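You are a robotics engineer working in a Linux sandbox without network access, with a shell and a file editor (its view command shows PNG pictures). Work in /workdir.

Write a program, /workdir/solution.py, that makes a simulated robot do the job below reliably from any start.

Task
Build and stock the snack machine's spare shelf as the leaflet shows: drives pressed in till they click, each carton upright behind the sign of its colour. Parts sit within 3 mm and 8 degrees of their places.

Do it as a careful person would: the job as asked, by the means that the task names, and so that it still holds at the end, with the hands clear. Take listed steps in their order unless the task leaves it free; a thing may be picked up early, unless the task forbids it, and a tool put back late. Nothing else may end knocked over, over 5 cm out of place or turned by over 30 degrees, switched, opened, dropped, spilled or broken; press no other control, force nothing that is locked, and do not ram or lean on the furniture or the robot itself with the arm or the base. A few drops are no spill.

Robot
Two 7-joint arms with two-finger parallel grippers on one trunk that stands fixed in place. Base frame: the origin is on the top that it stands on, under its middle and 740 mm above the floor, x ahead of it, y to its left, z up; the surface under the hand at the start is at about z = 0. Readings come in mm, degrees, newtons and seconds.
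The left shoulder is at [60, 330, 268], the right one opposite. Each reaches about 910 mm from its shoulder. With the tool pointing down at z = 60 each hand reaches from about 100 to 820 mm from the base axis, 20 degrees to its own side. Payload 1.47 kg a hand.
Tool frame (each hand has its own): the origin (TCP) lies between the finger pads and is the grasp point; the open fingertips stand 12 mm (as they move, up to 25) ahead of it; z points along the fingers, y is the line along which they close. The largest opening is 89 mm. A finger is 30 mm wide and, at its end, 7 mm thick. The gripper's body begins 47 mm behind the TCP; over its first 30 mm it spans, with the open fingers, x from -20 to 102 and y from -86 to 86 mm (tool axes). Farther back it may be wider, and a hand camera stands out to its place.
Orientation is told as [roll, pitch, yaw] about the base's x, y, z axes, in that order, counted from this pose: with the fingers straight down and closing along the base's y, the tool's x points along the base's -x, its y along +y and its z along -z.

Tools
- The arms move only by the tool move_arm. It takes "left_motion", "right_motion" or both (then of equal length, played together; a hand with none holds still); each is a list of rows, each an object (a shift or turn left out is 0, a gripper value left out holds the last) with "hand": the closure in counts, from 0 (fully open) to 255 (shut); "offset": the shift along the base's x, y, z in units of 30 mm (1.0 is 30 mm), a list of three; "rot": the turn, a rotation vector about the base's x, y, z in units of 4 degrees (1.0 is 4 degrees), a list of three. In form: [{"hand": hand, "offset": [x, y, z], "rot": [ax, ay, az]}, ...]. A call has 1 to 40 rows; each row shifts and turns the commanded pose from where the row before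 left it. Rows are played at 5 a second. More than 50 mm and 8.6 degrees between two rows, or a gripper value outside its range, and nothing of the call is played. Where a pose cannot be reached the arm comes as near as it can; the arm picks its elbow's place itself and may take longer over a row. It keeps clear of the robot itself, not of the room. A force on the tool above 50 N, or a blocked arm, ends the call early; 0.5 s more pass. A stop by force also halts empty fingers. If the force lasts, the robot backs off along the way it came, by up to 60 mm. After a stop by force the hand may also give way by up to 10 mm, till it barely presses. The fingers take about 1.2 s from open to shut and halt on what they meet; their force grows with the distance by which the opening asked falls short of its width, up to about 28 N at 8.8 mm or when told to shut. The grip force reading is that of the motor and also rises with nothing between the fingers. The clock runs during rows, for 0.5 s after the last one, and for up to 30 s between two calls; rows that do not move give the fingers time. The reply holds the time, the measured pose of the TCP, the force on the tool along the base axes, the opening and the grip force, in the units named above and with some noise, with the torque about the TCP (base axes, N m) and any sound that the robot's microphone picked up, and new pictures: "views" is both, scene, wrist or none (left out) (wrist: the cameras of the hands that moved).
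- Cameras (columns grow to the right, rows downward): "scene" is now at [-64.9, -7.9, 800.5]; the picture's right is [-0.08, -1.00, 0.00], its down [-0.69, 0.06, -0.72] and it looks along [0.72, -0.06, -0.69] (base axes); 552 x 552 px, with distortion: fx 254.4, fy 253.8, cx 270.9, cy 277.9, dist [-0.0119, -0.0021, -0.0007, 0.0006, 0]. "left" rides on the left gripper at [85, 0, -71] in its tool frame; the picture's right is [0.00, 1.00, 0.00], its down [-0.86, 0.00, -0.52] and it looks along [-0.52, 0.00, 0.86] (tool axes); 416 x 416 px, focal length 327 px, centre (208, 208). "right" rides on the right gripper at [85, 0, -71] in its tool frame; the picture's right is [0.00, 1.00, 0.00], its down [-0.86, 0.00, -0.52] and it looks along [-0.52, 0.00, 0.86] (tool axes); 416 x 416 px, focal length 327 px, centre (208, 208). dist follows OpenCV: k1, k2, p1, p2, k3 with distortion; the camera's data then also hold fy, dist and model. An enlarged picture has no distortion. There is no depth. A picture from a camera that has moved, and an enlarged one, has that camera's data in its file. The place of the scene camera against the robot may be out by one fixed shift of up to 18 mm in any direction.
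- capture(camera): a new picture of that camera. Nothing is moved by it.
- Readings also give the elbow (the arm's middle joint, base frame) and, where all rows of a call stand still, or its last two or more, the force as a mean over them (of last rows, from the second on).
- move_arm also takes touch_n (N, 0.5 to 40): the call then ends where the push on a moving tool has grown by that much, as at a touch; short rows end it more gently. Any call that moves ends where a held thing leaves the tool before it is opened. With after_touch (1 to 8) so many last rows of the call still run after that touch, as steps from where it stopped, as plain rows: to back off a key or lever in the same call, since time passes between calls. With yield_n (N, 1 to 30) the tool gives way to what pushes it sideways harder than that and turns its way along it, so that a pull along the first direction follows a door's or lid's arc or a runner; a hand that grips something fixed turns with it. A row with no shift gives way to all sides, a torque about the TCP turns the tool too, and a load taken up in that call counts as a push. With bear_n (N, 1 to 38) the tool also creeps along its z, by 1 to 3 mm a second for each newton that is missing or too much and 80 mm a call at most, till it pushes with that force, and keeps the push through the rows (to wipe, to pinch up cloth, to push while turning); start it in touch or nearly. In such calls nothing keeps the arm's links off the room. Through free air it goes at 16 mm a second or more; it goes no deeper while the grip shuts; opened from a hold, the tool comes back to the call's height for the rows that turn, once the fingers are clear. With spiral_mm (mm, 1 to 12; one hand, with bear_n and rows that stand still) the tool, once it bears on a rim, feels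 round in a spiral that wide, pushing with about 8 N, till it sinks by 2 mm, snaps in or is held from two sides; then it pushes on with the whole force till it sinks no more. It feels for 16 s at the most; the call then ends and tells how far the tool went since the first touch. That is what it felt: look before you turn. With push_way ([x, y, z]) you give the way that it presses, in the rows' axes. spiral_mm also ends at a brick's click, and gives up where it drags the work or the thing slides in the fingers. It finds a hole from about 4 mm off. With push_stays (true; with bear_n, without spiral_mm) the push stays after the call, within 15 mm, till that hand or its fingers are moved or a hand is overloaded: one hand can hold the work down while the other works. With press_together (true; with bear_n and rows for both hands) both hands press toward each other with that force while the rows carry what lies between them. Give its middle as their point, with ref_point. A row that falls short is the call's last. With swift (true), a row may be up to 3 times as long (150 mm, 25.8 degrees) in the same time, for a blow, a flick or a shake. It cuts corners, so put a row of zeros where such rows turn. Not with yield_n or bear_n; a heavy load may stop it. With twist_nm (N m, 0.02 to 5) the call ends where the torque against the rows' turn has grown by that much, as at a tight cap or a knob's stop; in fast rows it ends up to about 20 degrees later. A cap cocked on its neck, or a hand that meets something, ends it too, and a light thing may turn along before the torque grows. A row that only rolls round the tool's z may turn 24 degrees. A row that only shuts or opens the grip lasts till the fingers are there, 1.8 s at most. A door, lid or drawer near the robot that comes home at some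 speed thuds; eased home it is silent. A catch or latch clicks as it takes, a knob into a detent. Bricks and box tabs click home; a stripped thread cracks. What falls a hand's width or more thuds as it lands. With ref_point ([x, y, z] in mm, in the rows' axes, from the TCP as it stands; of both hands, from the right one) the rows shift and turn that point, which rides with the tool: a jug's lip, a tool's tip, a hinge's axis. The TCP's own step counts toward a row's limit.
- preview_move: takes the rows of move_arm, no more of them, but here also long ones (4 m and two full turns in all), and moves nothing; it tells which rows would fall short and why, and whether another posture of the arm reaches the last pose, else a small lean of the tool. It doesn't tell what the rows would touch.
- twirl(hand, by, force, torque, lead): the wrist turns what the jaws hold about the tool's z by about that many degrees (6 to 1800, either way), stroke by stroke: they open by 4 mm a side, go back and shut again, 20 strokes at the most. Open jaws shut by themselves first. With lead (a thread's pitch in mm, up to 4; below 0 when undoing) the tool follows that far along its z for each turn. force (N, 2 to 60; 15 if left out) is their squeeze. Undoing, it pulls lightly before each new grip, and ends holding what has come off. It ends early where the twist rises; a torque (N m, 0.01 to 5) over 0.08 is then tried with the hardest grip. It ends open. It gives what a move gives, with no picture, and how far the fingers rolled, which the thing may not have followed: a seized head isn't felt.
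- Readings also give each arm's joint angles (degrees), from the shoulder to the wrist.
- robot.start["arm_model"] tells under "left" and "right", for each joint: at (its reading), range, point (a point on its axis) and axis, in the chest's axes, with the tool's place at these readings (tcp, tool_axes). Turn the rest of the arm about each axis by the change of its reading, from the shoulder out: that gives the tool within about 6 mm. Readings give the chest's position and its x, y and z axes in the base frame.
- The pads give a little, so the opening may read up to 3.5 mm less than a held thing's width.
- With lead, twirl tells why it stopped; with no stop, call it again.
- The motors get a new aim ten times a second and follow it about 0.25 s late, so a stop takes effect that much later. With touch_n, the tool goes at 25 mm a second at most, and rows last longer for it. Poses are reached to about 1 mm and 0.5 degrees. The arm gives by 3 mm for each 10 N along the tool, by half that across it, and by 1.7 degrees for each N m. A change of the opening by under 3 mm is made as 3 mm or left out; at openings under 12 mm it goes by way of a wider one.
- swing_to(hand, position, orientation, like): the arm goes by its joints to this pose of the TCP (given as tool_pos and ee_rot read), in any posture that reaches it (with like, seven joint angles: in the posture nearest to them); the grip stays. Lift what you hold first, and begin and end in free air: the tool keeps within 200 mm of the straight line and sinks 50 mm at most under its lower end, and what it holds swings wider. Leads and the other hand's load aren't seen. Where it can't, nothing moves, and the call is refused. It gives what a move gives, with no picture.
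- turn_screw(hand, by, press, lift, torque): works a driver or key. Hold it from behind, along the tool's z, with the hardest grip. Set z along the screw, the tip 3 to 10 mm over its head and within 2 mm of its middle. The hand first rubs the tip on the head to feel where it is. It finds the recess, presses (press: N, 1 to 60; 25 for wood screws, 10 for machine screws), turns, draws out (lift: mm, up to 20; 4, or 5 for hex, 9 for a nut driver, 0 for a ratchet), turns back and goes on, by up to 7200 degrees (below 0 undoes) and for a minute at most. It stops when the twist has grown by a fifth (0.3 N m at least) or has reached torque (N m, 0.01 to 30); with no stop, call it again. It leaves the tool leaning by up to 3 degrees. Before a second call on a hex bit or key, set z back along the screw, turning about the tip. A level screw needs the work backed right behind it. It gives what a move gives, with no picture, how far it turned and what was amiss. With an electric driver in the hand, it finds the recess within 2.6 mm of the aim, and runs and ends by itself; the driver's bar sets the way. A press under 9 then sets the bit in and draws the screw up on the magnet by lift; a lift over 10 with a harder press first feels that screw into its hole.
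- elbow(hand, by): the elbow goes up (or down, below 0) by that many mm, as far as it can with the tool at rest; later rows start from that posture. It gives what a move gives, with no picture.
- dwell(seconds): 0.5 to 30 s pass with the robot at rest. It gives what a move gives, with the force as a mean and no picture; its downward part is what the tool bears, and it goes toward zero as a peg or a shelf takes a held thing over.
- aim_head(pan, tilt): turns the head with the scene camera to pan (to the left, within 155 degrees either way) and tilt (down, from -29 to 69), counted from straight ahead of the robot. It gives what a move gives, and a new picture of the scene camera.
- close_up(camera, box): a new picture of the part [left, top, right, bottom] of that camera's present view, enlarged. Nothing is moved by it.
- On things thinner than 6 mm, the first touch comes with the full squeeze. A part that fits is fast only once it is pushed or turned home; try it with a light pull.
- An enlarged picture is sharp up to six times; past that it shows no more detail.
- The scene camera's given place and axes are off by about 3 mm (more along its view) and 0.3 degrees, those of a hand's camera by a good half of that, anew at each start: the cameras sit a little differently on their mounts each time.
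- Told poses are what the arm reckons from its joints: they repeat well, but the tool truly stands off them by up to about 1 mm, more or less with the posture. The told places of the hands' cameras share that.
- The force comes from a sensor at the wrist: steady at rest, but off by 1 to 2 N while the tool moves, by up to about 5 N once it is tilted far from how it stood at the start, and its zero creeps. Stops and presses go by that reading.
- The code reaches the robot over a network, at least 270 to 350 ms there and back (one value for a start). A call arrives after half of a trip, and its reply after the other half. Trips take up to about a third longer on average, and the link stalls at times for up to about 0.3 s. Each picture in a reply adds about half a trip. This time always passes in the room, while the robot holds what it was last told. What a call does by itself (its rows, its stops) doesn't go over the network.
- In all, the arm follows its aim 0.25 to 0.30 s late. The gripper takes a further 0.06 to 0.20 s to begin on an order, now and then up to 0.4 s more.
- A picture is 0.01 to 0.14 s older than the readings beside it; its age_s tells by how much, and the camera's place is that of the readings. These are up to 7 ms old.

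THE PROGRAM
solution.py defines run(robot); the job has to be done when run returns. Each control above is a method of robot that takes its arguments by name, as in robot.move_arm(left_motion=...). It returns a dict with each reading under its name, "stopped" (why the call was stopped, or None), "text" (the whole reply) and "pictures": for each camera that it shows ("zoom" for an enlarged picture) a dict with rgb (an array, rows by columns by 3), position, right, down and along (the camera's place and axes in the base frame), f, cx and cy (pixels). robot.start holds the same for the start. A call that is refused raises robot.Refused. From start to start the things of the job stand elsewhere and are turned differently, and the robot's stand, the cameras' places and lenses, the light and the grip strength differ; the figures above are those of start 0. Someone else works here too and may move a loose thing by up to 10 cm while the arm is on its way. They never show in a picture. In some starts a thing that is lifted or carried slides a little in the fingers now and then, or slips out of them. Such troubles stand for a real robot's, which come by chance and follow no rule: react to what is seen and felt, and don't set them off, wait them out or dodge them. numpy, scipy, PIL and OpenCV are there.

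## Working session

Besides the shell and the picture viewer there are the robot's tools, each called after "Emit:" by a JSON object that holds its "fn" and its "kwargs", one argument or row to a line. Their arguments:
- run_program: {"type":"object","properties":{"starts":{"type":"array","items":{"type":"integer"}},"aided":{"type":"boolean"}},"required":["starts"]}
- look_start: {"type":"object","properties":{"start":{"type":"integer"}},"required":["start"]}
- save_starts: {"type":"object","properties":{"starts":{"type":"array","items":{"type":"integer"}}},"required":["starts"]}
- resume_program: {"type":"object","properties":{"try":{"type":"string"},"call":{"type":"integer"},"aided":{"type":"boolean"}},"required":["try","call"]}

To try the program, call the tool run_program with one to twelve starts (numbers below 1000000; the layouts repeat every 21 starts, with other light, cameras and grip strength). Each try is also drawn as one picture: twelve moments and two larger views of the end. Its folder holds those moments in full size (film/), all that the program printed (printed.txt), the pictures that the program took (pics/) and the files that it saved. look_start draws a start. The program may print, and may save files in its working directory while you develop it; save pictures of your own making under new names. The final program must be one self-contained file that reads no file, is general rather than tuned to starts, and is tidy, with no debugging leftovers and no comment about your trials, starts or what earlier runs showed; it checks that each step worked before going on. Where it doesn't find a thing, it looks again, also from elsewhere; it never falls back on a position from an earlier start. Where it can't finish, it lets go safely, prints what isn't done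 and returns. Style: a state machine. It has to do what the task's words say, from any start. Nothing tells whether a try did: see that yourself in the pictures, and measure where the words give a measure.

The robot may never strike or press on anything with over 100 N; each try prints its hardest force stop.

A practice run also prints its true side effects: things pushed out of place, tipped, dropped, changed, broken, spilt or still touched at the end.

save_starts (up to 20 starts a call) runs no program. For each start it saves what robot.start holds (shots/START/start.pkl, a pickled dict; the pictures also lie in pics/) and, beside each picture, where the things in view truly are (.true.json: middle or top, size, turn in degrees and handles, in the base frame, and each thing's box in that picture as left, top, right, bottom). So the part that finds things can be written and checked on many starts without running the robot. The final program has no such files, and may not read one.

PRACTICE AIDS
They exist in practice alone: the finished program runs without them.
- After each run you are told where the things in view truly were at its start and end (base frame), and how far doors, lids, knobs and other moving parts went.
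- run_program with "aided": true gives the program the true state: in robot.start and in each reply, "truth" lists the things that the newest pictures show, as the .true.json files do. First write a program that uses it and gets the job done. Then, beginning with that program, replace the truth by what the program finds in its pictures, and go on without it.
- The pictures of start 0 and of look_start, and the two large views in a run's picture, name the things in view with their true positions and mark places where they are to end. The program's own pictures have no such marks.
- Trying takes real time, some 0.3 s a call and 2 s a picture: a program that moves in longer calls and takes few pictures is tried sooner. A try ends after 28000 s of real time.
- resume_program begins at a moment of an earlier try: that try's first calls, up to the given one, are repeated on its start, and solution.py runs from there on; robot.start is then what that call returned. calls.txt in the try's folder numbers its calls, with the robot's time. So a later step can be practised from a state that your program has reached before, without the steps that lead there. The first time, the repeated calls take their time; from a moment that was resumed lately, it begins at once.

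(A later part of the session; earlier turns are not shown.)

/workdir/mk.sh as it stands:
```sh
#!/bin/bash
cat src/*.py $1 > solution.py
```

```bash
cd /workdir && cat src/g_cell.py
```

```text
# ---------------------------------------------------------------- the robot among the things

DECK_DRIFT = spread(4, 4, 0.02, 0.005, 0.005, 1.0)
IN_PLACE = spread(1, 1, 0.4, 2, 1, 1.5)
FIXED = spread(*[0.01] * 6)


class Cell:
    """The robot, and what it has seen of the things around it."""

    def __init__(self, robot):
        self.robot, self.readings = robot, robot.start
        self.left, self.right = self.arms = [Arm(self, "left"), Arm(self, "right")]
        self.head, self.panorama = Camera(), None
        self.deck, self.leaflet = Body(DECK, None, "deck"), Body(LEAFLET, None, "leaflet")
        self.tray, self.rack = self.trays = [Body(PLAIN_TRAY, None, "tray"), Body(RACK_TRAY, None, "rack")]
        self.sounds, self.emptied, self.trays_seen = "", [], None
        self.parts = [Part(kind, colour) for kind in KINDS.values() for colour in kind.shapes
                      for _ in range(len(PLACES[kind.name]) // len(kind.shapes))]

    def call(self, name, **arguments):
        reply = getattr(self.robot, name)(**arguments)
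        if "left_tool_pos" in reply:
            self.readings = reply
        self.sounds += str(reply.get("heard") or "")
        for arm in self.arms:
            if arm.held:
                arm.held.pose = arm.pose @ arm.grip
        return reply

    def bodies(self, *less):
        things = [self.deck, self.leaflet, self.tray, self.rack] + self.parts
        return [thing for thing in things if thing.pose is not None and thing not in less]

    def scenery(self, *less):
        return [TABLE] + self.bodies(*less)

    # ---- moving

    def relief_for(self, arm):
        """What a load has to pass over, if all of that is known."""
        if arm.held and all(part.pose is not None for part in self.parts):
            return Relief(self.bodies(arm.held, self.leaflet))
        return None

    def aloft(self, arm, pose, relief=None):
        """This tool pose, raised so far that the hand and its load clear everything."""
        points = apply(pose, arm.bulk)
        rise = max(0.0, HEADROOM - relief.room(points, 30) if relief else CRUISE - points[:, 2].min())
        if self.leaflet.pose is not None:
            while gap_to_sheet(self.leaflet, points + Z * rise) < 30:
                rise += 15
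        return shifted(pose, Z * rise)

    def travel(self, arm, goal, opening=None, stay_up=False):
        """Go up, across and down to a pose, with the other arm out of the way. Tells whether the hand got there.

        Where rows would bring the arm's links too near something, the rest of the way is gone by the joints.
        """
        for other in self.arms:
            if other is not arm and goal is not arm.rest and not other.held:
                self.park(other)
        arm.square_up()
        relief = self.relief_for(arm)
        end = self.aloft(arm, goal, relief) if stay_up else goal
        way = [arm.aim] + straight(arm.aim, end, 40, arm.spin_to(end), None if arm.held else arm.chain.shoulder)
        heights = np.array([self.aloft(arm, pose, relief)[2, 3] for pose in way])
        heights = maximum_filter1d(heights, 3, mode="nearest") if relief else heights
        heights = np.minimum(np.maximum.accumulate(heights), np.maximum.accumulate(heights[::-1])[::-1])
        corners = [arm.aim] + [shifted(pose, Z * (z - pose[2, 3])) for pose, z in zip(way, heights)] + [end]
        poses = [pose for a, b in zip(corners, corners[1:]) if np.abs(a - b).max() > 1e-3 for pose in straight(a, b, 48)]
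        whole = poses + straight(end, goal)
        safe = arm.safe_rows(whole, self.leaflet)
        if arm.follow(poses[:safe] or [arm.aim], opening)["stopped"]:
            return False
        if safe < len(whole) or not arm.is_at(end, 12):
            arm.move(self.aloft(arm, arm.aim))
            arm.swing(self.aloft(arm, end))
        arm.square_up()
        if not arm.is_at(end) and math.dist(arm.pose[:2, 3], end[:2, 3]) < 15:
            arm.move(end)
        return arm.is_at(end, 5)

    def park(self, arm):
        if not arm.is_at(arm.rest, 10):
            self.travel(arm, arm.rest)

    def free_spot(self, arm, pose):
        """The tool's pose for setting its load down, turned as at this pose, where nothing else stands."""
        relief, tool = Relief(self.bodies(arm.held)), pose @ inverse(arm.grip)
        options = []
        for x, y in itertools.product(range(380, 621, 40), arm.sign * np.arange(0, 521, 40)):
            points = apply(tool, arm.bulk) + (x - pose[0, 3], y - pose[1, 3], 0)
            over = shifted(tool, (x - pose[0, 3], y - pose[1, 3], -relief.room(points, 25)))
            options.append((over[2, 3] + abs(y) / 50 + 10 * arm.strain(shifted(over, CRUISE * Z), self.leaflet), over))
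        return min(options, key=lambda option: option[0])[1]

    # ---- looking

    def look_at(self, arm, point, distance, yaw, pitch):
        """A view of the point, from the nearest direction to the given one that the arm can take."""
        for swing, lean in itertools.product((0, 25, -25, 50, -50, 80, -80, 120, -120), (pitch, 0, -15)):
            pose = self.aloft(arm, looking_at(point, distance, yaw + swing, lean))
            if arm.strain(pose, self.leaflet) < 2:
                self.travel(arm, pose, None if arm.held else WIDEST)
                return arm.look()
        return None

    def look_round(self, point, distance, first_yaw=90, sides=2):
        """Views of a point from several sides, by the nearer hand."""
        arm = self.left if point[1] > 0 else self.right
        views = [self.look_at(arm, point, distance, arm.sign * (first_yaw + 90 * side), 8) for side in range(sides)]
        return [view for view in views if view]

    def look_closer(self, part):
        """Views of a fitted part from that side of the deck on which no carton can hide it."""
        yaw = yaw_of(self.deck.pose) + (90 if part.place[1, 3] < -20 else -90)
        arm = self.left if part.centre[1] + 200 * math.sin(math.radians(yaw)) > 0 else self.right
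        views = [self.look_at(arm, part.centre, 240, yaw + aside, 8) for aside in (-40, 40)]
        return [view for view in views if view]

    def zoom(self, point, radius, arm=None):
        """An enlarged view of the surroundings of a point, from this arm's camera or else from the head."""
        wide = arm.wide if arm else self.panorama
        if arm:
            wide.told = arm.pose @ arm.bracket
        half = min(wide.f * radius / wide.local(point)[2], wide.size.min() / 2 - 1)
        middle = np.clip(wide.project(point), half, wide.size - half - 1)
        corners = [int(round(value)) for value in (*(middle - half), *(middle + half))]
        picture = self.call("close_up", camera=arm.side if arm else "scene", box=corners)["pictures"]["zoom"]
        hands = [other.fingers for other in self.arms] + [Body(HAND, other.pose) for other in self.arms if other is not arm]
        hands += [limb for other in self.arms if other is not arm for limb in other.limbs]
        return View(picture, wide.camera, wide.told if arm else told_pose(picture), hands, self.trays)

    def post_witness(self, busy, pose):
        """Bring the free hand to where its camera sees the face of a thin part at this pose. Gives that arm, or None."""
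        arm = self.left if busy is self.right else self.right
        point = apply(pose, 30 * Z)
        taken = np.vstack([busy.skeleton(busy.pose), busy.skeleton(shifted(busy.pose, point - busy.pose[:3, 3]))])
        options = []
        for bearing, distance in itertools.product(arm.sign * np.arange(40, 141, 10), (430, 500)):
            tool = looking_at(point, distance, bearing + 180, -22)
            cost = arm.strain(tool, self.leaflet) + 3 * abs(turn(Z, bearing)[:, 0] @ pose[:3, 0]) ** 2 + distance / 500
            if cost < math.inf and self.aloft(arm, tool)[2, 3] < tool[2, 3] + 1 and cdist(arm.skeleton(tool), taken).min() > 170:
                options.append((cost, tool))
        if not options:
            return None
        self.travel(arm, min(options, key=lambda option: option[0])[1], WIDEST)
        return arm

    def views_of(self, part, arm, witness=None):
        """Views of a part from the hand that is at it, from the head and from a witness."""
        views = [arm.look(), self.zoom(part.centre, 160)]
        return views + ([self.zoom(part.centre, max(110, part.shape.radius + 30), witness)] if witness else [])

    def overview(self):
        """Views from the head of both halves of the table."""
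        for arm in self.arms:
            if not arm.held:
                self.park(arm)
        if self.panorama is None:
            picture = self.call("aim_head", pan=0, tilt=57)["pictures"]["scene"]
            self.panorama = View(picture, self.head, told_pose(picture))
        return [self.zoom((480, y, 0), 380) for y in (310, -310)]

    # ---- the deck, the trays and the leaflet

    def spot_deck(self, views):
        sights = [(view, open_labels(view, [])) for view in views]
        self.deck.pose = matches(DECK, spins(0, 360, 4), sights, (500, 0, 3.5), (170, 330), 4)[0][1]

    def match_deck(self, view, reach):
        yaw = yaw_of(self.deck.pose)
        self.deck.pose = matches(DECK, spins(yaw - 6, yaw + 7, 1.5), [(view, open_labels(view, []))],
                                 (*self.deck.pose[:2, 3], 3.5), reach, 2)[0][1]

    def calibrate_hand(self, arm):
        """Settle how the hand's camera sits, from three views of the deck."""
        sides = ((170, 0), (90, 22), (10, 0)) if arm is self.left else ((-150, 5), (-70, 22), (10, 0))
        views = [self.look_at(arm, self.deck.centre, 290, yaw, pitch) for yaw, pitch in sides]
        if None in views:
            return False
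        arm.camera.mount = np.eye(4)
        self.match_deck(views[1], 40)
        tools = [view.extra[0].pose for view in views]
        return calibrate(arm.camera, ON_MOUNT, views, self.deck, LYING_FLAT, [TABLE], tools) > 0.6

    def calibrate_head(self, views, seen):
        """Settle where the head's camera is, given where it first showed the deck."""
        told = views[0].told
        self.head.mount = inverse(told) @ shifted(told, self.deck.pose[:3, 3] - seen[:3, 3]) @ self.head.mount
        return calibrate(self.head, ON_HEAD, views, self.deck, FIXED, [TABLE]) > 0.5

    def spot_trays(self, views):
        """The poses in which these views from the head show the plain tray and the rack."""
        sights, poses = [(view, open_labels(view, [self.deck])) for view in views], []
        for tray, y in ((self.tray, 330), (self.rack, -300)):
            body = Body(tray.shape, matches(PLAIN_TRAY, spins(-20, 21, 2), sights, (490, y, 0), (120, 220), 4)[0][1])
            fit(body, views, [TABLE, self.deck], LYING_FLAT, spans=(6, 4, 2))
            poses.append(body.pose)
        return poses

    def inspect(self, tray):
        """Look closely at a tray and at what is on it."""
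        views = self.look_round(tray.centre + 15 * Z, *((330, 45) if tray is self.rack else (400, 90)))
        fit(tray, views, [TABLE, self.deck], LYING_FLAT, spans=(8, 4, 2))
        self.refresh(views)

    def follow_trays(self):
        """See from the head whether a tray was pushed; what stood on it has then gone along."""
        earlier, self.trays_seen = self.trays_seen, self.spot_trays(self.overview())
        for tray, before, now in zip(self.trays, earlier, self.trays_seen):
            move = now @ inverse(before)
            if np.linalg.norm(apply(move, tray.vertices) - tray.vertices, axis=1).max() > 3:
                for part in self.parts:
                    if part.place is None and part.pose is not None and level_at([tray], *part.centre[:2]):
                        part.pose = move @ part.pose
                self.emptied = [move @ slot for slot in self.emptied] if tray is self.rack else self.emptied
                tray.pose = move @ tray.pose
                self.inspect(tray)

    def spot_leaflet(self):
        view = self.zoom((200, 0, 60), 400)
        sights = [(view, open_labels(view, [self.deck]))]
        self.leaflet.pose = resting(LEAFLET, np.eye(3), 200, 0, 0)
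        for reach in (150, 30):
            self.leaflet.pose = matches(LEAFLET, spins(-24, 25, 3), sights, (*self.leaflet.centre[:2], 0), reach, 5)[0][1]
        fit(self.leaflet, [view], [TABLE], LYING_FLAT, spans=(10, 6, 3))

    def carry_along(self):
        """Keep the fitted parts with the deck."""
        for part in self.parts:
            if part.place is not None:
                part.pose = self.deck.pose @ part.place

    def find_deck(self):
        """Look for the deck anew, from the head and then from close by."""
        self.spot_deck(self.overview())
        self.carry_along()
        arm = next((arm for arm in self.arms if arm.held), None) or (self.left if self.deck.centre[1] > 0 else self.right)
        view = self.look_at(arm, self.deck.centre, 300, arm.sign * 90, 15)
        return view is not None and self.follow_deck([view])

    def follow_deck(self, views):
        """Refit the deck on these views; false if it isn't where it was."""
        before, fits = self.deck.pose, []
        for shift in (0 * X, 7 * Y, -7 * Y, 7 * X, -7 * X):
            self.deck.pose = before @ frame(shift)
            self.carry_along()
            fits.append((fit(self.deck, views, self.scenery(), DECK_DRIFT, spans=(7, 4, 3)), self.deck.pose))
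            if fits[0][0] > 0.72:
                break
        share, pose = max(fits, key=lambda found: found[0])
        self.deck.pose = pose if share > 0.5 else before
        self.carry_along()
        return share > 0.5

    def fit_with_deck(self, part, views, expected, about, deviation, spans):
        """Fit a part and the deck together, trusting the first view's pose. Gives the share of the part's outline found."""
        others, unknowns = drifting(views[1:])
        views, part.pose = views[:1] + others, expected
        unknowns += [(self.deck, self.deck.pose, frame(self.deck.centre), DECK_DRIFT), (part, expected, about, deviation)]
        for span in spans:
            outlines = [(body, Outline(view, body, self.scenery(), spacing).search(min(span, widest)))
                        for body, spacing, widest in ((part, 3, 12), (self.deck, 6, 5)) for view in views]
            adjust(unknowns, outlines, span / 2.5)
        found = np.concatenate([outline.agreement(part.pose, 2) for _, outline in outlines[:len(views)]])
        return found.sum() / max(len(found), 20)

    def sight_load(self, arm, views, grip):
        """Measure how the held part, first taken with this grip, now sits in the fingers; it may have slid down."""
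        fits, deck = [], self.deck.pose
        guesses = [(arm.held.pose, (4, 3, 2.5), 0.03)]
        guesses += [(shifted(arm.pose @ grip, -slid * way_out(arm.pose)), (10, 6, 4, 2.5), -slid / 150) for slid in (0, 7, 14, 21)]
        for expected, spans, favour in guesses:
            self.deck.pose = deck
            share = self.fit_with_deck(arm.held, views, expected, arm.pose, IN_FINGERS, spans)
            fits.append((share + favour, arm.held.pose, self.deck.pose))
            if max(found[0] for found in fits) > (0.75 if len(fits) > 1 else 0.98):
                break
        share, arm.held.pose, self.deck.pose = max(fits, key=lambda found: found[0])
        arm.grip = inverse(arm.pose) @ arm.held.pose
        self.carry_along()
        return share

    # ---- the parts

    def slot_of(self, part):
        """The slot of the rack in which a part stands, or None."""
        slots = [self.rack.pose @ slot for slot in RACKS.get(part.kind.name, ())]
        return next((slot for slot in slots if np.linalg.norm(slot[:3, 3] - part.pose[:3, 3]) < 9 and part.pose[2, 2] > 0.9), None)

    def open_slots(self, part, views):
        """The slots of the deck, well seen in these views, into which a thin part may have fallen."""
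        return [slot for slot in (self.deck.pose @ place for place in PLACES[part.kind.name])
                if sum(view.inside(view.project(apply(slot, part.shape.vertices))).all() for view in views) > 1
                and all(np.linalg.norm(body.pose[:3, 3] - slot[:3, 3]) > 8 for body in self.bodies())]

    def stands_in(self, part, slot, views):
        """Whether a part stands or leans in this slot; sets its pose."""
        for lean, play, least in ((0, 0.5, 0.68), (14, 4, 0.82), (-14, 4, 0.82)):
            part.pose = slot @ frame(5 * Z, turn(X, lean)) @ frame(-5 * Z)
            if fit(part, views, self.scenery(part), spread(0.6, 0.6, 0.1, play, 0.05, 0.5), part.pose, (5, 3, 2), True) > least:
                return True
        return False

    def confirm(self, part, views):
        """Whether a loose part still lies where it was seen; refines its pose."""
        before, slot = part.pose, self.slot_of(part)
        if slot is not None:
            found = self.stands_in(part, slot, views) or part.colour in LANE_COLOURS and self.tinted(part, slot, views)
        else:
            found = settle(part, views, self.scenery(part)) > 0.5 and (part.colour == "steel" or self.colour_share(part, views) > 0.15)
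        part.pose = part.pose if found else before
        return found

    def tinted(self, part, pose, views):
        """Whether the part's colour shows at this pose, which it is then given."""
        part.pose = pose
        return self.colour_share(part, views) > 0.3

    @staticmethod
    def colour_share(part, views):
        score, area = support_for(part, [(view, open_labels(view, [])) for view in views])
        return score / max(area, 1.0)

    def count_rack(self, views):
        """Find the thin parts in the slots of the rack."""
        for name, slots in RACKS.items():
            for slot in [self.rack.pose @ slot for slot in slots]:
                missing = [Part(part.kind, part.colour, slot) for part in self.parts if part.kind.name == name and part.pose is None]
                taken = [body.pose for body in self.bodies(self.rack)] + self.emptied
                if not missing or any(np.linalg.norm(pose[:3, 3] - slot[:3, 3]) < 15 for pose in taken):
                    continue
                best = max(missing, key=lambda part: self.colour_share(part, views))
                if (name != "sign" or self.colour_share(best, views) > 0.1) and self.confirm(best, views):
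                    next(part for part in self.parts if part.name == best.name and part.pose is None).pose = best.pose

    def seeds_for(self, part, views):
        """Places where these views show patches of the part's colour that nothing known accounts for."""
        known = self.bodies(self.tray, self.rack, self.deck)
        label = {"black": "dark", "steel": "light", "white": "light"}.get(part.colour, part.colour)
        seeds = []
        for seed in blobs([(view, open_labels(view, known)) for view in views], label, 0.7 * part.shape.high[2], 200):
            seeds += [seed] if all(np.linalg.norm(seed - other) > 25 for other in seeds) else []
        return seeds

    def pick_out(self, views):
        """Find the missing parts that these views show."""
        for part in sorted(self.parts, key=lambda part: -np.prod(part.shape.high - part.shape.low)):
            if part.pose is not None:
                continue
            others = self.scenery()
            if part.kind.thin:
                locate_plate(part, views, others, self.open_slots(part, views))
            else:
                finds = [(locate(part, views, others, seed), part.pose) for seed in self.seeds_for(part, views)[:5]]
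                part.pose = max(finds, key=lambda find: find[0])[1] if finds else None
            if part.pose is not None and (part.kind.thin or part.kind.marks):
                tell_top(part, views, others)

    def refresh(self, views):
        """Bring the loose parts up to date with these views."""
        for part in self.parts:
            if part.place is None and part.pose is not None:
                showing = [view for view in views if view.inside(view.project(part.vertices), 8).all()
                           and len(Outline(view, part, self.scenery()).points) > 20]
                if showing and not self.confirm(part, showing):
                    part.lose()
        self.count_rack(views)
        self.pick_out(views)

    def search(self, part):
        """Look for a missing part: where it was, then wherever the head sees its colour, then all over."""
        def places():
            if part.last_seen is not None:
                yield part.last_seen, 280, 30, 3
                yield part.last_seen, 380, 75, 3
            for seed in self.seeds_for(part, self.overview())[:4]:
                yield seed, 300, 45, 2
            for y in (400, 130, -130, -400):
                yield (500, y, 20), 400, 20, 3

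        self.follow_trays()
        for place in places() if part.pose is None else ():
            self.refresh(self.look_round(*place))
            if part.pose is not None:
                break
        return part.pose is not None

    def is_covered(self, part):
        """Whether a loose part lies over much of this one."""
        points = apply(part.pose, part.shape.skin)
        loose = Relief([other for other in self.parts if other.place is None and other.pose is not None])
        return np.mean(loose.under(points, 15) > points[:, 2]) > 0.2

    def sits_right(self, part, views):
        """Whether a fitted part shows in its place."""
        share = self.fit_with_deck(part, views, part.pose, frame(part.centre), IN_PLACE, (5, 3, 2.5)) if views else 0
        off = difference(part.pose, self.deck.pose @ part.place, frame(part.centre))
        self.carry_along()
        end_up = abs(off[2]) + abs(off[4]) * part.shape.high[0]
        return share > 0.55 and np.linalg.norm(off[:3]) < 3.5 and np.linalg.norm(off[3:]) < math.radians(8) and end_up < 5.5
```

```bash
cd /workdir && cat src/h_job.py; cat ev.py lg.sh
```

```text
# ---------------------------------------------------------------- the job

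State = enum.Enum("State", "SURVEY READ_LEAFLET COUNT_PARTS CHOOSE SEARCH NUDGE APPROACH GRASP HAND_OVER "
                           "CARRY_OVER ALIGN INSERT PRESS RELEASE PRESS_HOME CHECK PUT_BACK LOST REVIEW LET_GO FINISH DONE")


class Job:
    """The state machine: each state is a method that does one step, checks it and names the next state."""

    TRIES = 8  # takings of one part before it is given up
    DITHER = ((0, 0), (0, 0), (1.5, 0), (-1.5, 0), (0, 1.5), (0, -1.5))  # aims of one part's tries to go in

    def __init__(self, robot):
        self.cell = Cell(robot)
        self.lanes = None
        self.part, self.carry, self.push, self.place = None, None, None, None
        self.origin, self.first_grip, self.gripped, self.witness = None, None, None, None
        self.tries, self.misses = collections.Counter(), 0
        self.shunned, self.given_up = collections.defaultdict(set), set()
        self.shaken = False  # whether something has fallen since the shelf was last looked over

    def run(self):
        state = State.SURVEY
        while state is not State.DONE:
            state = self.step(state)

    def step(self, state):
        try:
            return getattr(self, state.name.lower())()
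        except Exception as trouble:
            print(f"{state.name} broke off: {trouble!r}")
            if state is State.FINISH:
                return State.DONE
            return State.FINISH if state is State.LET_GO else State.LET_GO

    @property
    def arm(self):
        return self.carry.arm

    def again(self, what, limit):
        """Count one more try of something; false once it has had its share."""
        self.tries[what] += 1
        return self.tries[what] <= limit

    def goal(self):
        return self.cell.deck.pose @ self.place if self.carry.final else self.carry.target

    def still_held(self):
        return self.arm.width > max(1.2, self.gripped - 3)

    # ---- getting to know the table

    def survey(self):
        cell = self.cell
        views = cell.overview()
        cell.spot_deck(views)
        cell.spot_leaflet()
        seen = cell.deck.pose
        if cell.calibrate_hand(cell.right) and cell.calibrate_hand(cell.left) and cell.calibrate_head(views, seen):
            cell.tray.pose, cell.rack.pose = cell.trays_seen = cell.spot_trays(views)
            return State.READ_LEAFLET
        return State.SURVEY if self.again("survey", 3) else State.FINISH

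    def read_leaflet(self):
        cell, tries = self.cell, self.tries["leaflet"]
        panel = apply(cell.leaflet.pose @ BOARD, (np.mean(PLAN_PANEL[0]) - 70, np.mean(PLAN_PANEL[1]) + 50, 0))
        view = cell.look_at(cell.left, panel, 380 - 40 * tries, 180 - 20 * tries, -15)
        if view and fit(cell.leaflet, [view], [TABLE], LYING_FLAT, spans=(8, 5, 3)) > 0.2:
            self.lanes = read_lanes(view, cell.leaflet)
        if self.lanes:
            print("lanes from left to right:", ", ".join(self.lanes))
            for arm in cell.arms:
                arm.chain.keep_off(cell.leaflet)
            return State.COUNT_PARTS
        cell.overview()
        cell.spot_leaflet()
        return State.READ_LEAFLET if self.again("leaflet", 3) else State.FINISH

    def count_parts(self):
        for tray in (self.cell.rack, self.cell.tray):
            self.cell.inspect(tray)
        return State.CHOOSE

    def search(self):
        if not self.cell.search(self.part):
            self.cell.emptied.clear()
            if not self.again((self.part, "search"), 1):
                self.given_up.add(self.part)
        return State.REVIEW if self.shaken else State.CHOOSE

    # ---- choosing what to do next

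    def places_for(self, part):
        """The places that the part may go to and on which nothing else lies, in the base frame."""
        cell, places = self.cell, PLACES[part.kind.name]
        if part.colour in self.lanes:
            places = [places[self.lanes.index(part.colour)]]
        taken = [other.place[:3, 3] for other in cell.parts if other.place is not None]
        loose = Relief([other for other in cell.parts if other.place is None and other.pose is not None and other is not part])
        return [cell.deck.pose @ place @ flip for place in places for flip in part.kind.flips
                if all(np.linalg.norm(place[:3, 3] - spot) > 5 for spot in taken)
                and not loose.under(apply(cell.deck.pose @ place, part.shape.skin), 3).any()]

    def planner(self, part):
        cell = self.cell
        spots = sorted(itertools.product(range(350, 651, 30), range(-520, 581, 30)),
                       key=lambda spot: math.dist(spot, part.centre[:2]) + math.dist(spot, cell.deck.centre[:2]))
        return Planner(part, cell.arms, cell.bodies(part), cell.leaflet, self.places_for(part), spots, self.shunned[part])

    def todo(self):
        """The parts of the first step that isn't done."""
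        todo = [part for part in self.cell.parts if part.place is None and part not in self.given_up]
        step = min((BUILD_ORDER.index(part.kind.name) for part in todo), default=0)
        return [part for part in todo if part.kind.name == BUILD_ORDER[step]]

    def note_if_in_place(self, part):
        """A part may have fallen into its place, or not have left it."""
        for place in self.places_for(part):
            off = difference(part.pose, place, place @ frame(part.shape.centre))
            if np.linalg.norm(off[:2]) < 2 and abs(off[2]) < 3 and np.linalg.norm(off[3:]) < math.radians(5):
                part.pose, part.place = place, inverse(self.cell.deck.pose) @ place
        return part.place is not None

    def best_carry(self, planners):
        for carries, limit in ((1, Planner.GOOD_ENOUGH), (3, math.inf)):
            plans = [(planner.part, planner.plan(planner.part.pose, carries)) for planner in planners]
            plans = [(part, carry) for part, carry in plans if carry and carry.cost < limit]
            if plans:
                self.part, self.carry = min(plans, key=lambda plan: plan[1].cost)
                self.place = inverse(self.cell.deck.pose) @ (self.carry.relay or self.carry).target
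                return True
        return False

    def choose(self):
        cell = self.cell
        for part in cell.parts:
            if part.place is None and part.pose is not None and (not part.kind.thin or part in self.given_up):
                self.note_if_in_place(part)
            if part.kind.name == "drive" and part.place is not None and not part.latched and self.again((part, "press"), 2):
                self.part = part
                return State.PRESS_HOME
        todo = self.todo()
        if not todo:
            return State.REVIEW
        self.part = next((part for part in todo if part.pose is None), None)
        if self.part:
            return State.SEARCH
        fallen = [part for part in todo if part.last_seen is not None]
        for group in (fallen, [part for part in todo if part not in fallen]):
            planners = [self.planner(part) for part in group]
            if self.best_carry(planners):
                return State.APPROACH
            if any(self.note_if_in_place(part) for part in group):
                return State.CHOOSE
            for planner in planners:
                self.part, self.push = planner.part, planner.nudge(planner.part.pose)
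                if self.push and self.again((self.part, "nudge"), 5):
                    return State.NUDGE
        self.part = (fallen + todo)[0]
        self.part.lose()
        self.shunned[self.part].clear()
        if not self.again((self.part, "plan"), 2):
            self.given_up.add(self.part)
        return State.CHOOSE

    def nudge(self):
        """Push a lying plate into the open with the shut fingertips."""
        cell, part, (arm, start, shift) = self.cell, self.part, self.push
        if cell.travel(arm, start, 0, stay_up=True):
            near = shifted(start, 8 * Z)
            arm.follow(straight(arm.aim, near, 5) + straight(near, shifted(start, -1.2 * Z), 1.5), touch_n=2.5)
            if arm.is_at(start):
                arm.move(shifted(arm.aim, shift), 5, touch_n=7)
                part.pose = shifted(part.pose, arm.pose[:3, 3] - start[:3, 3])
            arm.move(cell.aloft(arm, arm.aim), 30)
        part.lose()
        self.shunned[part].clear()
        return State.CHOOSE

    # ---- taking a part

    def approach(self):
        """Hover over the part and see that it still lies as planned."""
        cell, arm, part = self.cell, self.arm, self.part
        if not self.again((part, "approach"), 3 * self.TRIES) or self.tries[part] >= self.TRIES:
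            self.given_up.add(part)
            return State.CHOOSE
        planned = part.pose
        tool = planned @ self.carry.hold.tool
        if not cell.travel(arm, shifted(tool, 10 * way_out(tool)), self.carry.take_opening, stay_up=True):
            self.shunned[part].add(self.carry.hold)
            return State.CHOOSE
        if not cell.confirm(part, cell.views_of(part, arm)):
            part.lose()
            return State.CHOOSE
        moved = np.linalg.norm(part.vertices - apply(planned, part.shape.vertices), axis=1).max()
        return State.CHOOSE if moved > 5 else State.GRASP

    def withdraw(self):
        """Lift the open fingers off a part."""
        arm = self.arm
        clear = shifted(arm.aim, 35 * way_out(arm.aim))
        arm.follow(straight(arm.aim, clear, 12) + straight(clear, self.cell.aloft(arm, clear), 30))

    def pinch(self, arm, hold):
        """Shut the fingers on the part; if they have it, it is this arm's load from now on."""
        for opening in (hold.width - 9, 0) if hold.skims else (0,):
            arm.set_opening(opening)
            if not max(1.2, hold.width - 3.5) < arm.width < hold.width + (6 if hold.skims else 3):
                return False
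        off = difference(inverse(arm.pose) @ self.part.pose, inverse(hold.tool), np.eye(4))
        arm.held, arm.grip = self.part, nudged(np.eye(4), off * (1, 0, 1, 0, 1, 0)) @ inverse(hold.tool)
        self.first_grip, self.gripped, self.misses, self.part.latched = arm.grip, arm.width, 0, False
        return True

    def grasp(self):
        cell, arm, part, hold = self.cell, self.arm, self.part, self.carry.hold
        self.tries[part] += 1
        tool, slot = part.pose @ hold.tool, cell.slot_of(part)
        near = shifted(tool, 35 * way_out(tool))
        arm.move(shifted(near, Z * max(0, arm.aim[2, 3] - near[2, 3])))
        way = straight(arm.aim, near, 5) + straight(near, tool, 5)
        touched = arm.follow(way + (straight(tool, tool @ frame(9 * Z), 1.5) if hold.skims else []), touch_n=4)["stopped"]
        if hold.skims:
            there = apply(inverse(tool), arm.pose[:3, 3])[2] > -1.5
        else:
            there = not touched and arm.is_at(tool, 3)
        if there:
            cell.emptied += [] if slot is None else [slot]
            if self.pinch(arm, hold):
                self.origin = arm.pose
                arm.move(shifted(arm.aim, 15 * Z), 5)
                return State.LOST if not self.still_held() else State.HAND_OVER if self.carry.relay else State.CARRY_OVER
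            arm.set_opening(self.carry.take_opening)
        if not there or hold.skims:
            self.shunned[part].add(hold)
        self.withdraw()
        part.lose()
        return State.CHOOSE

    def hand_over(self):
        """Hold the part out, and let the other hand take it by its faces."""
        cell, giver, relay = self.cell, self.arm, self.carry.relay
        taker, back = relay.arm, frame(-STAND_OFF * Z)
        met = (cell.travel(giver, self.carry.target @ inverse(giver.grip)) and self.still_held()
               and cell.travel(taker, self.part.pose @ relay.hold.tool @ back, relay.take_opening))
        if not met or not self.still_held():
            return State.LOST
        tool = self.part.pose @ relay.hold.tool
        taker.move(tool, 5, touch_n=3)
        if taker.is_at(tool, 4) and self.pinch(taker, relay.hold):
            giver.held = None
            giver.set_opening(self.carry.leave_opening)
            giver.move(giver.aim @ back, 15)
            self.carry, self.origin = relay, cell.free_spot(taker, relay.target)
            return State.CARRY_OVER
        self.shunned[self.part].add(relay.hold)
        taker.set_opening(relay.take_opening)
        taker.move(tool @ back, 15)
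        return State.PUT_BACK if self.still_held() else State.LOST

    def carry_over(self):
        """Bring the part over its goal."""
        cell, arm = self.cell, self.arm
        if not (self.still_held() and cell.travel(arm, self.goal() @ inverse(arm.grip), stay_up=True)):
            return State.LOST
        self.witness = cell.post_witness(arm, self.goal()) if self.part.kind.thin and self.still_held() else None
        return State.ALIGN if self.still_held() else State.LOST

    # ---- putting it down

    def align(self):
        """Measure the part against its goal, first from high up and then from just over the rim."""
        cell, arm, part = self.cell, self.arm, self.part
        rise = part.kind.rim + 8 if self.carry.final else 25
        for _ in range(4):
            views = cell.views_of(part, arm, self.witness)
            if not self.still_held():
                return State.LOST
            if self.carry.final and not cell.follow_deck(views[:1]):
                return State.CARRY_OVER if self.again("deck", 6) and cell.find_deck() else State.PUT_BACK
            cell.sight_load(arm, views, self.first_grip)
            hover = shifted(self.goal() @ inverse(arm.grip), Z * rise)
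            if arm.is_at(hover, 4):
                return State.INSERT
            arm.move(shifted(hover, Z * max(0, arm.aim[2, 3] - hover[2, 3])))
            if arm.move(hover, 5, touch_n=4)["stopped"] and self.still_held():
                arm.move(shifted(arm.aim, 15 * Z))
        return State.PUT_BACK

    def insert(self):
        arm, part, final = self.arm, self.part, self.carry.final
        aside = self.cell.deck.pose[:3, :2] @ self.DITHER[self.misses]
        seat = shifted(self.goal() @ inverse(arm.grip), aside)
        arm.aim, self.cell.sounds = arm.pose, ""
        arm.move(shifted(seat, Z * (arm.aim[2, 3] - seat[2, 3])))
        arm.move(shifted(seat, -Z * 14), 2.5, touch_n=8 if final else 3)
        if not self.still_held():
            return State.LOST
        if arm.pose[2, 3] - seat[2, 3] < (10 if not final else 2 if part.kind.thin else 4):
            return State.PRESS if final and part.kind.name == "drive" else State.RELEASE
        arm.move(shifted(seat, Z * (max(arm.pose[2, 3] - seat[2, 3], part.kind.rim) + 8)), 5)
        self.misses += 1
        return State.ALIGN if self.misses < len(self.DITHER) else State.PUT_BACK

    def push_down(self, arm, force):
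        """Push on the drive with this force, and listen for its click."""
        arm.move(shifted(arm.aim, -1.5 * force * Z), 1.6, touch_n=force)
        self.part.latched = self.cell.sounds.rfind("snap") > self.cell.sounds.rfind("pop")

    def press(self):
        """Push the drive home while it is still in the fingers."""
        self.push_down(self.arm, 24)
        return State.RELEASE

    def release(self):
        arm, part = self.arm, self.part
        arm.set_opening(self.carry.leave_opening)
        arm.held, part.pose = None, self.goal()
        part.place = self.place if self.carry.final else None
        self.withdraw()
        return State.CHECK

    def press_home(self):
        """Press on a drive's top with shut fingers, harder each time, till it clicks."""
        cell, part = self.cell, self.part
        point = apply(part.pose, Z * (part.shape.high[2] + tip_length(0)))
        relief = Relief(cell.bodies(part))
        tools = [(arm, frame(point, part.pose[:3, :3] @ tool_axes(yaw))) for arm in cell.arms for yaw in range(0, 360, 45)]
        arm, top = min(tools, key=lambda option: option[0].strain(option[1], cell.leaflet) - option[0].sign * point[1] / 500
                       + relief.tightness(apply(option[1], gripper_points(0, 0))))
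        if cell.travel(arm, top, 0, stay_up=True):
            cell.sounds = ""
            arm.move(shifted(top, 15 * Z), 20)
            arm.move(shifted(top, -5 * Z), 2.5, touch_n=4)
            for force in (26, 32, 38):
                if not part.latched:
                    self.push_down(arm, force)
            arm.move(cell.aloft(arm, top), 20)
        return State.CHOOSE

    def check(self):
        cell, part = self.cell, self.part
        views = cell.views_of(part, self.arm, self.witness)
        if not self.carry.final:
            if not cell.confirm(part, views):
                part.lose()
            return State.CHOOSE
        cell.follow_deck(views[:1])
        if not cell.sits_right(part, views) and (self.witness and self.again((part, "check"), 1)
                                                 or not cell.sits_right(part, cell.look_closer(part))):
            part.lose()
            return State.CHOOSE
        print(part.name, "is in its place")
        return State.CHOOSE

    def put_back(self):
        """Return a part that won't go in, or that hangs loosely in the fingers, to where it was taken from."""
        arm = self.arm
        self.shunned[self.part].add(self.carry.hold)
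        self.cell.travel(arm, shifted(self.origin, 40 * Z))
        arm.move(shifted(self.origin, -3 * Z), 3, touch_n=3)
        arm.set_opening(self.carry.take_opening)
        return self.let_be()

    def lost(self):
        if self.arm.width > 1.2:
            return State.PUT_BACK
        print(self.part.name, "slipped out of the fingers")
        self.shaken = bool(level_at([self.cell.deck], *self.part.centre[:2]))
        return self.let_be()

    def let_be(self):
        """Leave a part that has to be looked for anew; it may be back in the slot that it came from."""
        self.cell.emptied = [slot for slot in self.cell.emptied if math.dist(slot[:2, 3], self.part.centre[:2]) > 25]
        self.arm.held = None
        self.withdraw()
        self.part.lose()
        return State.CHOOSE

    # ---- the end

    def review(self):
        """Look the whole shelf over; what isn't in its place any more is done again."""
        cell, self.shaken = self.cell, False
        views = cell.look_round(cell.deck.centre + 30 * Z, 330, 45)
        if not (views and cell.follow_deck(views)) and cell.find_deck():
            views = cell.look_round(cell.deck.centre + 30 * Z, 330, 45)
        wrong = [part for part in cell.parts if part.place is not None and not cell.is_covered(part)
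                 and not cell.sits_right(part, views) and not cell.sits_right(part, cell.look_closer(part))]
        for part in wrong:
            part.lose()
        return State.CHOOSE if self.todo() and self.again("review", 10) else State.FINISH

    def let_go(self):
        """After a step that broke off: set down what is held, clear the hands and go on if that makes sense."""
        cell = self.cell
        for arm in cell.arms:
            arm.aim = arm.pose
            if arm.held:
                tool = cell.free_spot(arm, arm.held.pose)
                cell.travel(arm, shifted(tool, 25 * Z))
                arm.move(shifted(tool, -15 * Z), 3, touch_n=3)
                arm.set_opening(arm.width + 14)
                arm.held.lose()
                arm.held = None
            arm.move(cell.aloft(arm, arm.aim), 20)
        if self.part:
            self.tries[self.part] += 2
        return State.CHOOSE if self.lanes and self.again("trouble", 5) else State.FINISH

    def finish(self):
        faults = [f"{part.name} is not in its place" for part in self.cell.parts if part.place is None]
        faults += ["a drive did not click" for part in self.cell.parts
                   if part.kind.name == "drive" and part.place is not None and not part.latched]
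        print("not done: " + "; ".join(faults) if faults else "the shelf is built and stocked")
        for arm in self.cell.arms:
            self.cell.park(arm)
        return State.DONE


def run(robot):
    Job(robot).run()
import sys,re,glob
for f in sorted(glob.glob(f'runs/{sys.argv[1]}*/log.txt'),key=lambda f:int(re.search(r'start(\d+)',f)[1])):
    out=[]; cur=''
    for l in open(f):
        m=re.match(r'\[(\d+) #(\d+)\] +(.*)',l)
        if not m: continue
        t,s=m[1],m[3]; e=None
        if m2:=re.match(r'CHOOSE > APPROACH (.*?) \[.*to (\w+)',s):
            cur=m2[1].replace(' ','')[-7:]; 
            e='\x00'+cur+('' if m2[2]=='place' else '/'+m2[2])
        elif 'INJECTED' in s: e='inj'
        elif 'held thing left' in s and s.startswith('!'): e='SLIP'+t
        elif 'PRESSED' in s: e='ARMPRESS'+t
        elif s.startswith('!') and 'snap' not in s and 'thud' not in s: e='STOP'+t
        elif 'pop' in s and s.startswith('!'): e='POP'+t
        elif s.startswith('APPROACH > CHOOSE'): e='noconf'+t
        elif s.startswith('GRASP > CHOOSE'): e='nograsp'+t
        elif s.startswith('GRASP > LOST'): e='liftlost'+t
        elif s.startswith('INSERT > ALIGN'): e='miss'
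        elif re.match(r'(INSERT|ALIGN|HAND_OVER) > LOST',s): e=s.split()[0].lower()+'lost'+t
        elif '> PUT_BACK' in s: e='back'+t
        elif s.startswith('sits_right') and 'False' in s: e='sits?'+t
        elif s.startswith('SEARCH >'): e='S'
        elif s.startswith('CHOOSE > CHOOSE'): e='noplan'
        elif s.startswith('SHORT') and 'stopped' not in s: e='short'+t
        elif 'is in its place' in s and 'not done' not in s: e='ok'
        elif s.startswith('SURVEY > SURVEY') or s.startswith('READ_LEAFLET > READ'): e='RESURVEY'
        elif 'PRESS_HOME >' in s: e='presshome'
        elif s.startswith('NUDGE >'): e='NUDGE'+t
        elif 'broke off' in s: e='BROKE'+t
        elif 'MOVED' in s: e='TRAYMOVED'+t
        elif s.startswith('NEAR'): e='NEAR'+t
        elif 'CRASH' in s or 'LIMIT' in s: e='CRASH'
        if e: out.append(e)
    txt=' '.join(out); txt=re.sub(r'\x00\w+ ok ?(?=\x00|$)','.',txt); txt=re.sub(r'(\w+ )\1+',lambda m:m[1].strip()+'*%d '%(len(m[0])//len(m[1])),txt).replace('\x00','| ')
    print(f.split('/')[1][4:],txt[:int(sys.argv[2]) if len(sys.argv)>2 else 420])
#!/bin/bash
# run, from time, to time, [grep -v], [width]
awk -v a=$2 -v b=$3 '{t=substr($1,2)+0; if(t>=a&&t<=b)print}' runs/$1/log.txt | grep -vE "${4:-zzzz}" | sed -E 's/ +/ /g; s/\[ /[/g; s/ cpu [0-9]$//' | cut -c1-${5:-190}
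```

```bash
cd /workdir && ./mk.sh dev.py && python -c "import solution"
```

```text
(no output)
```

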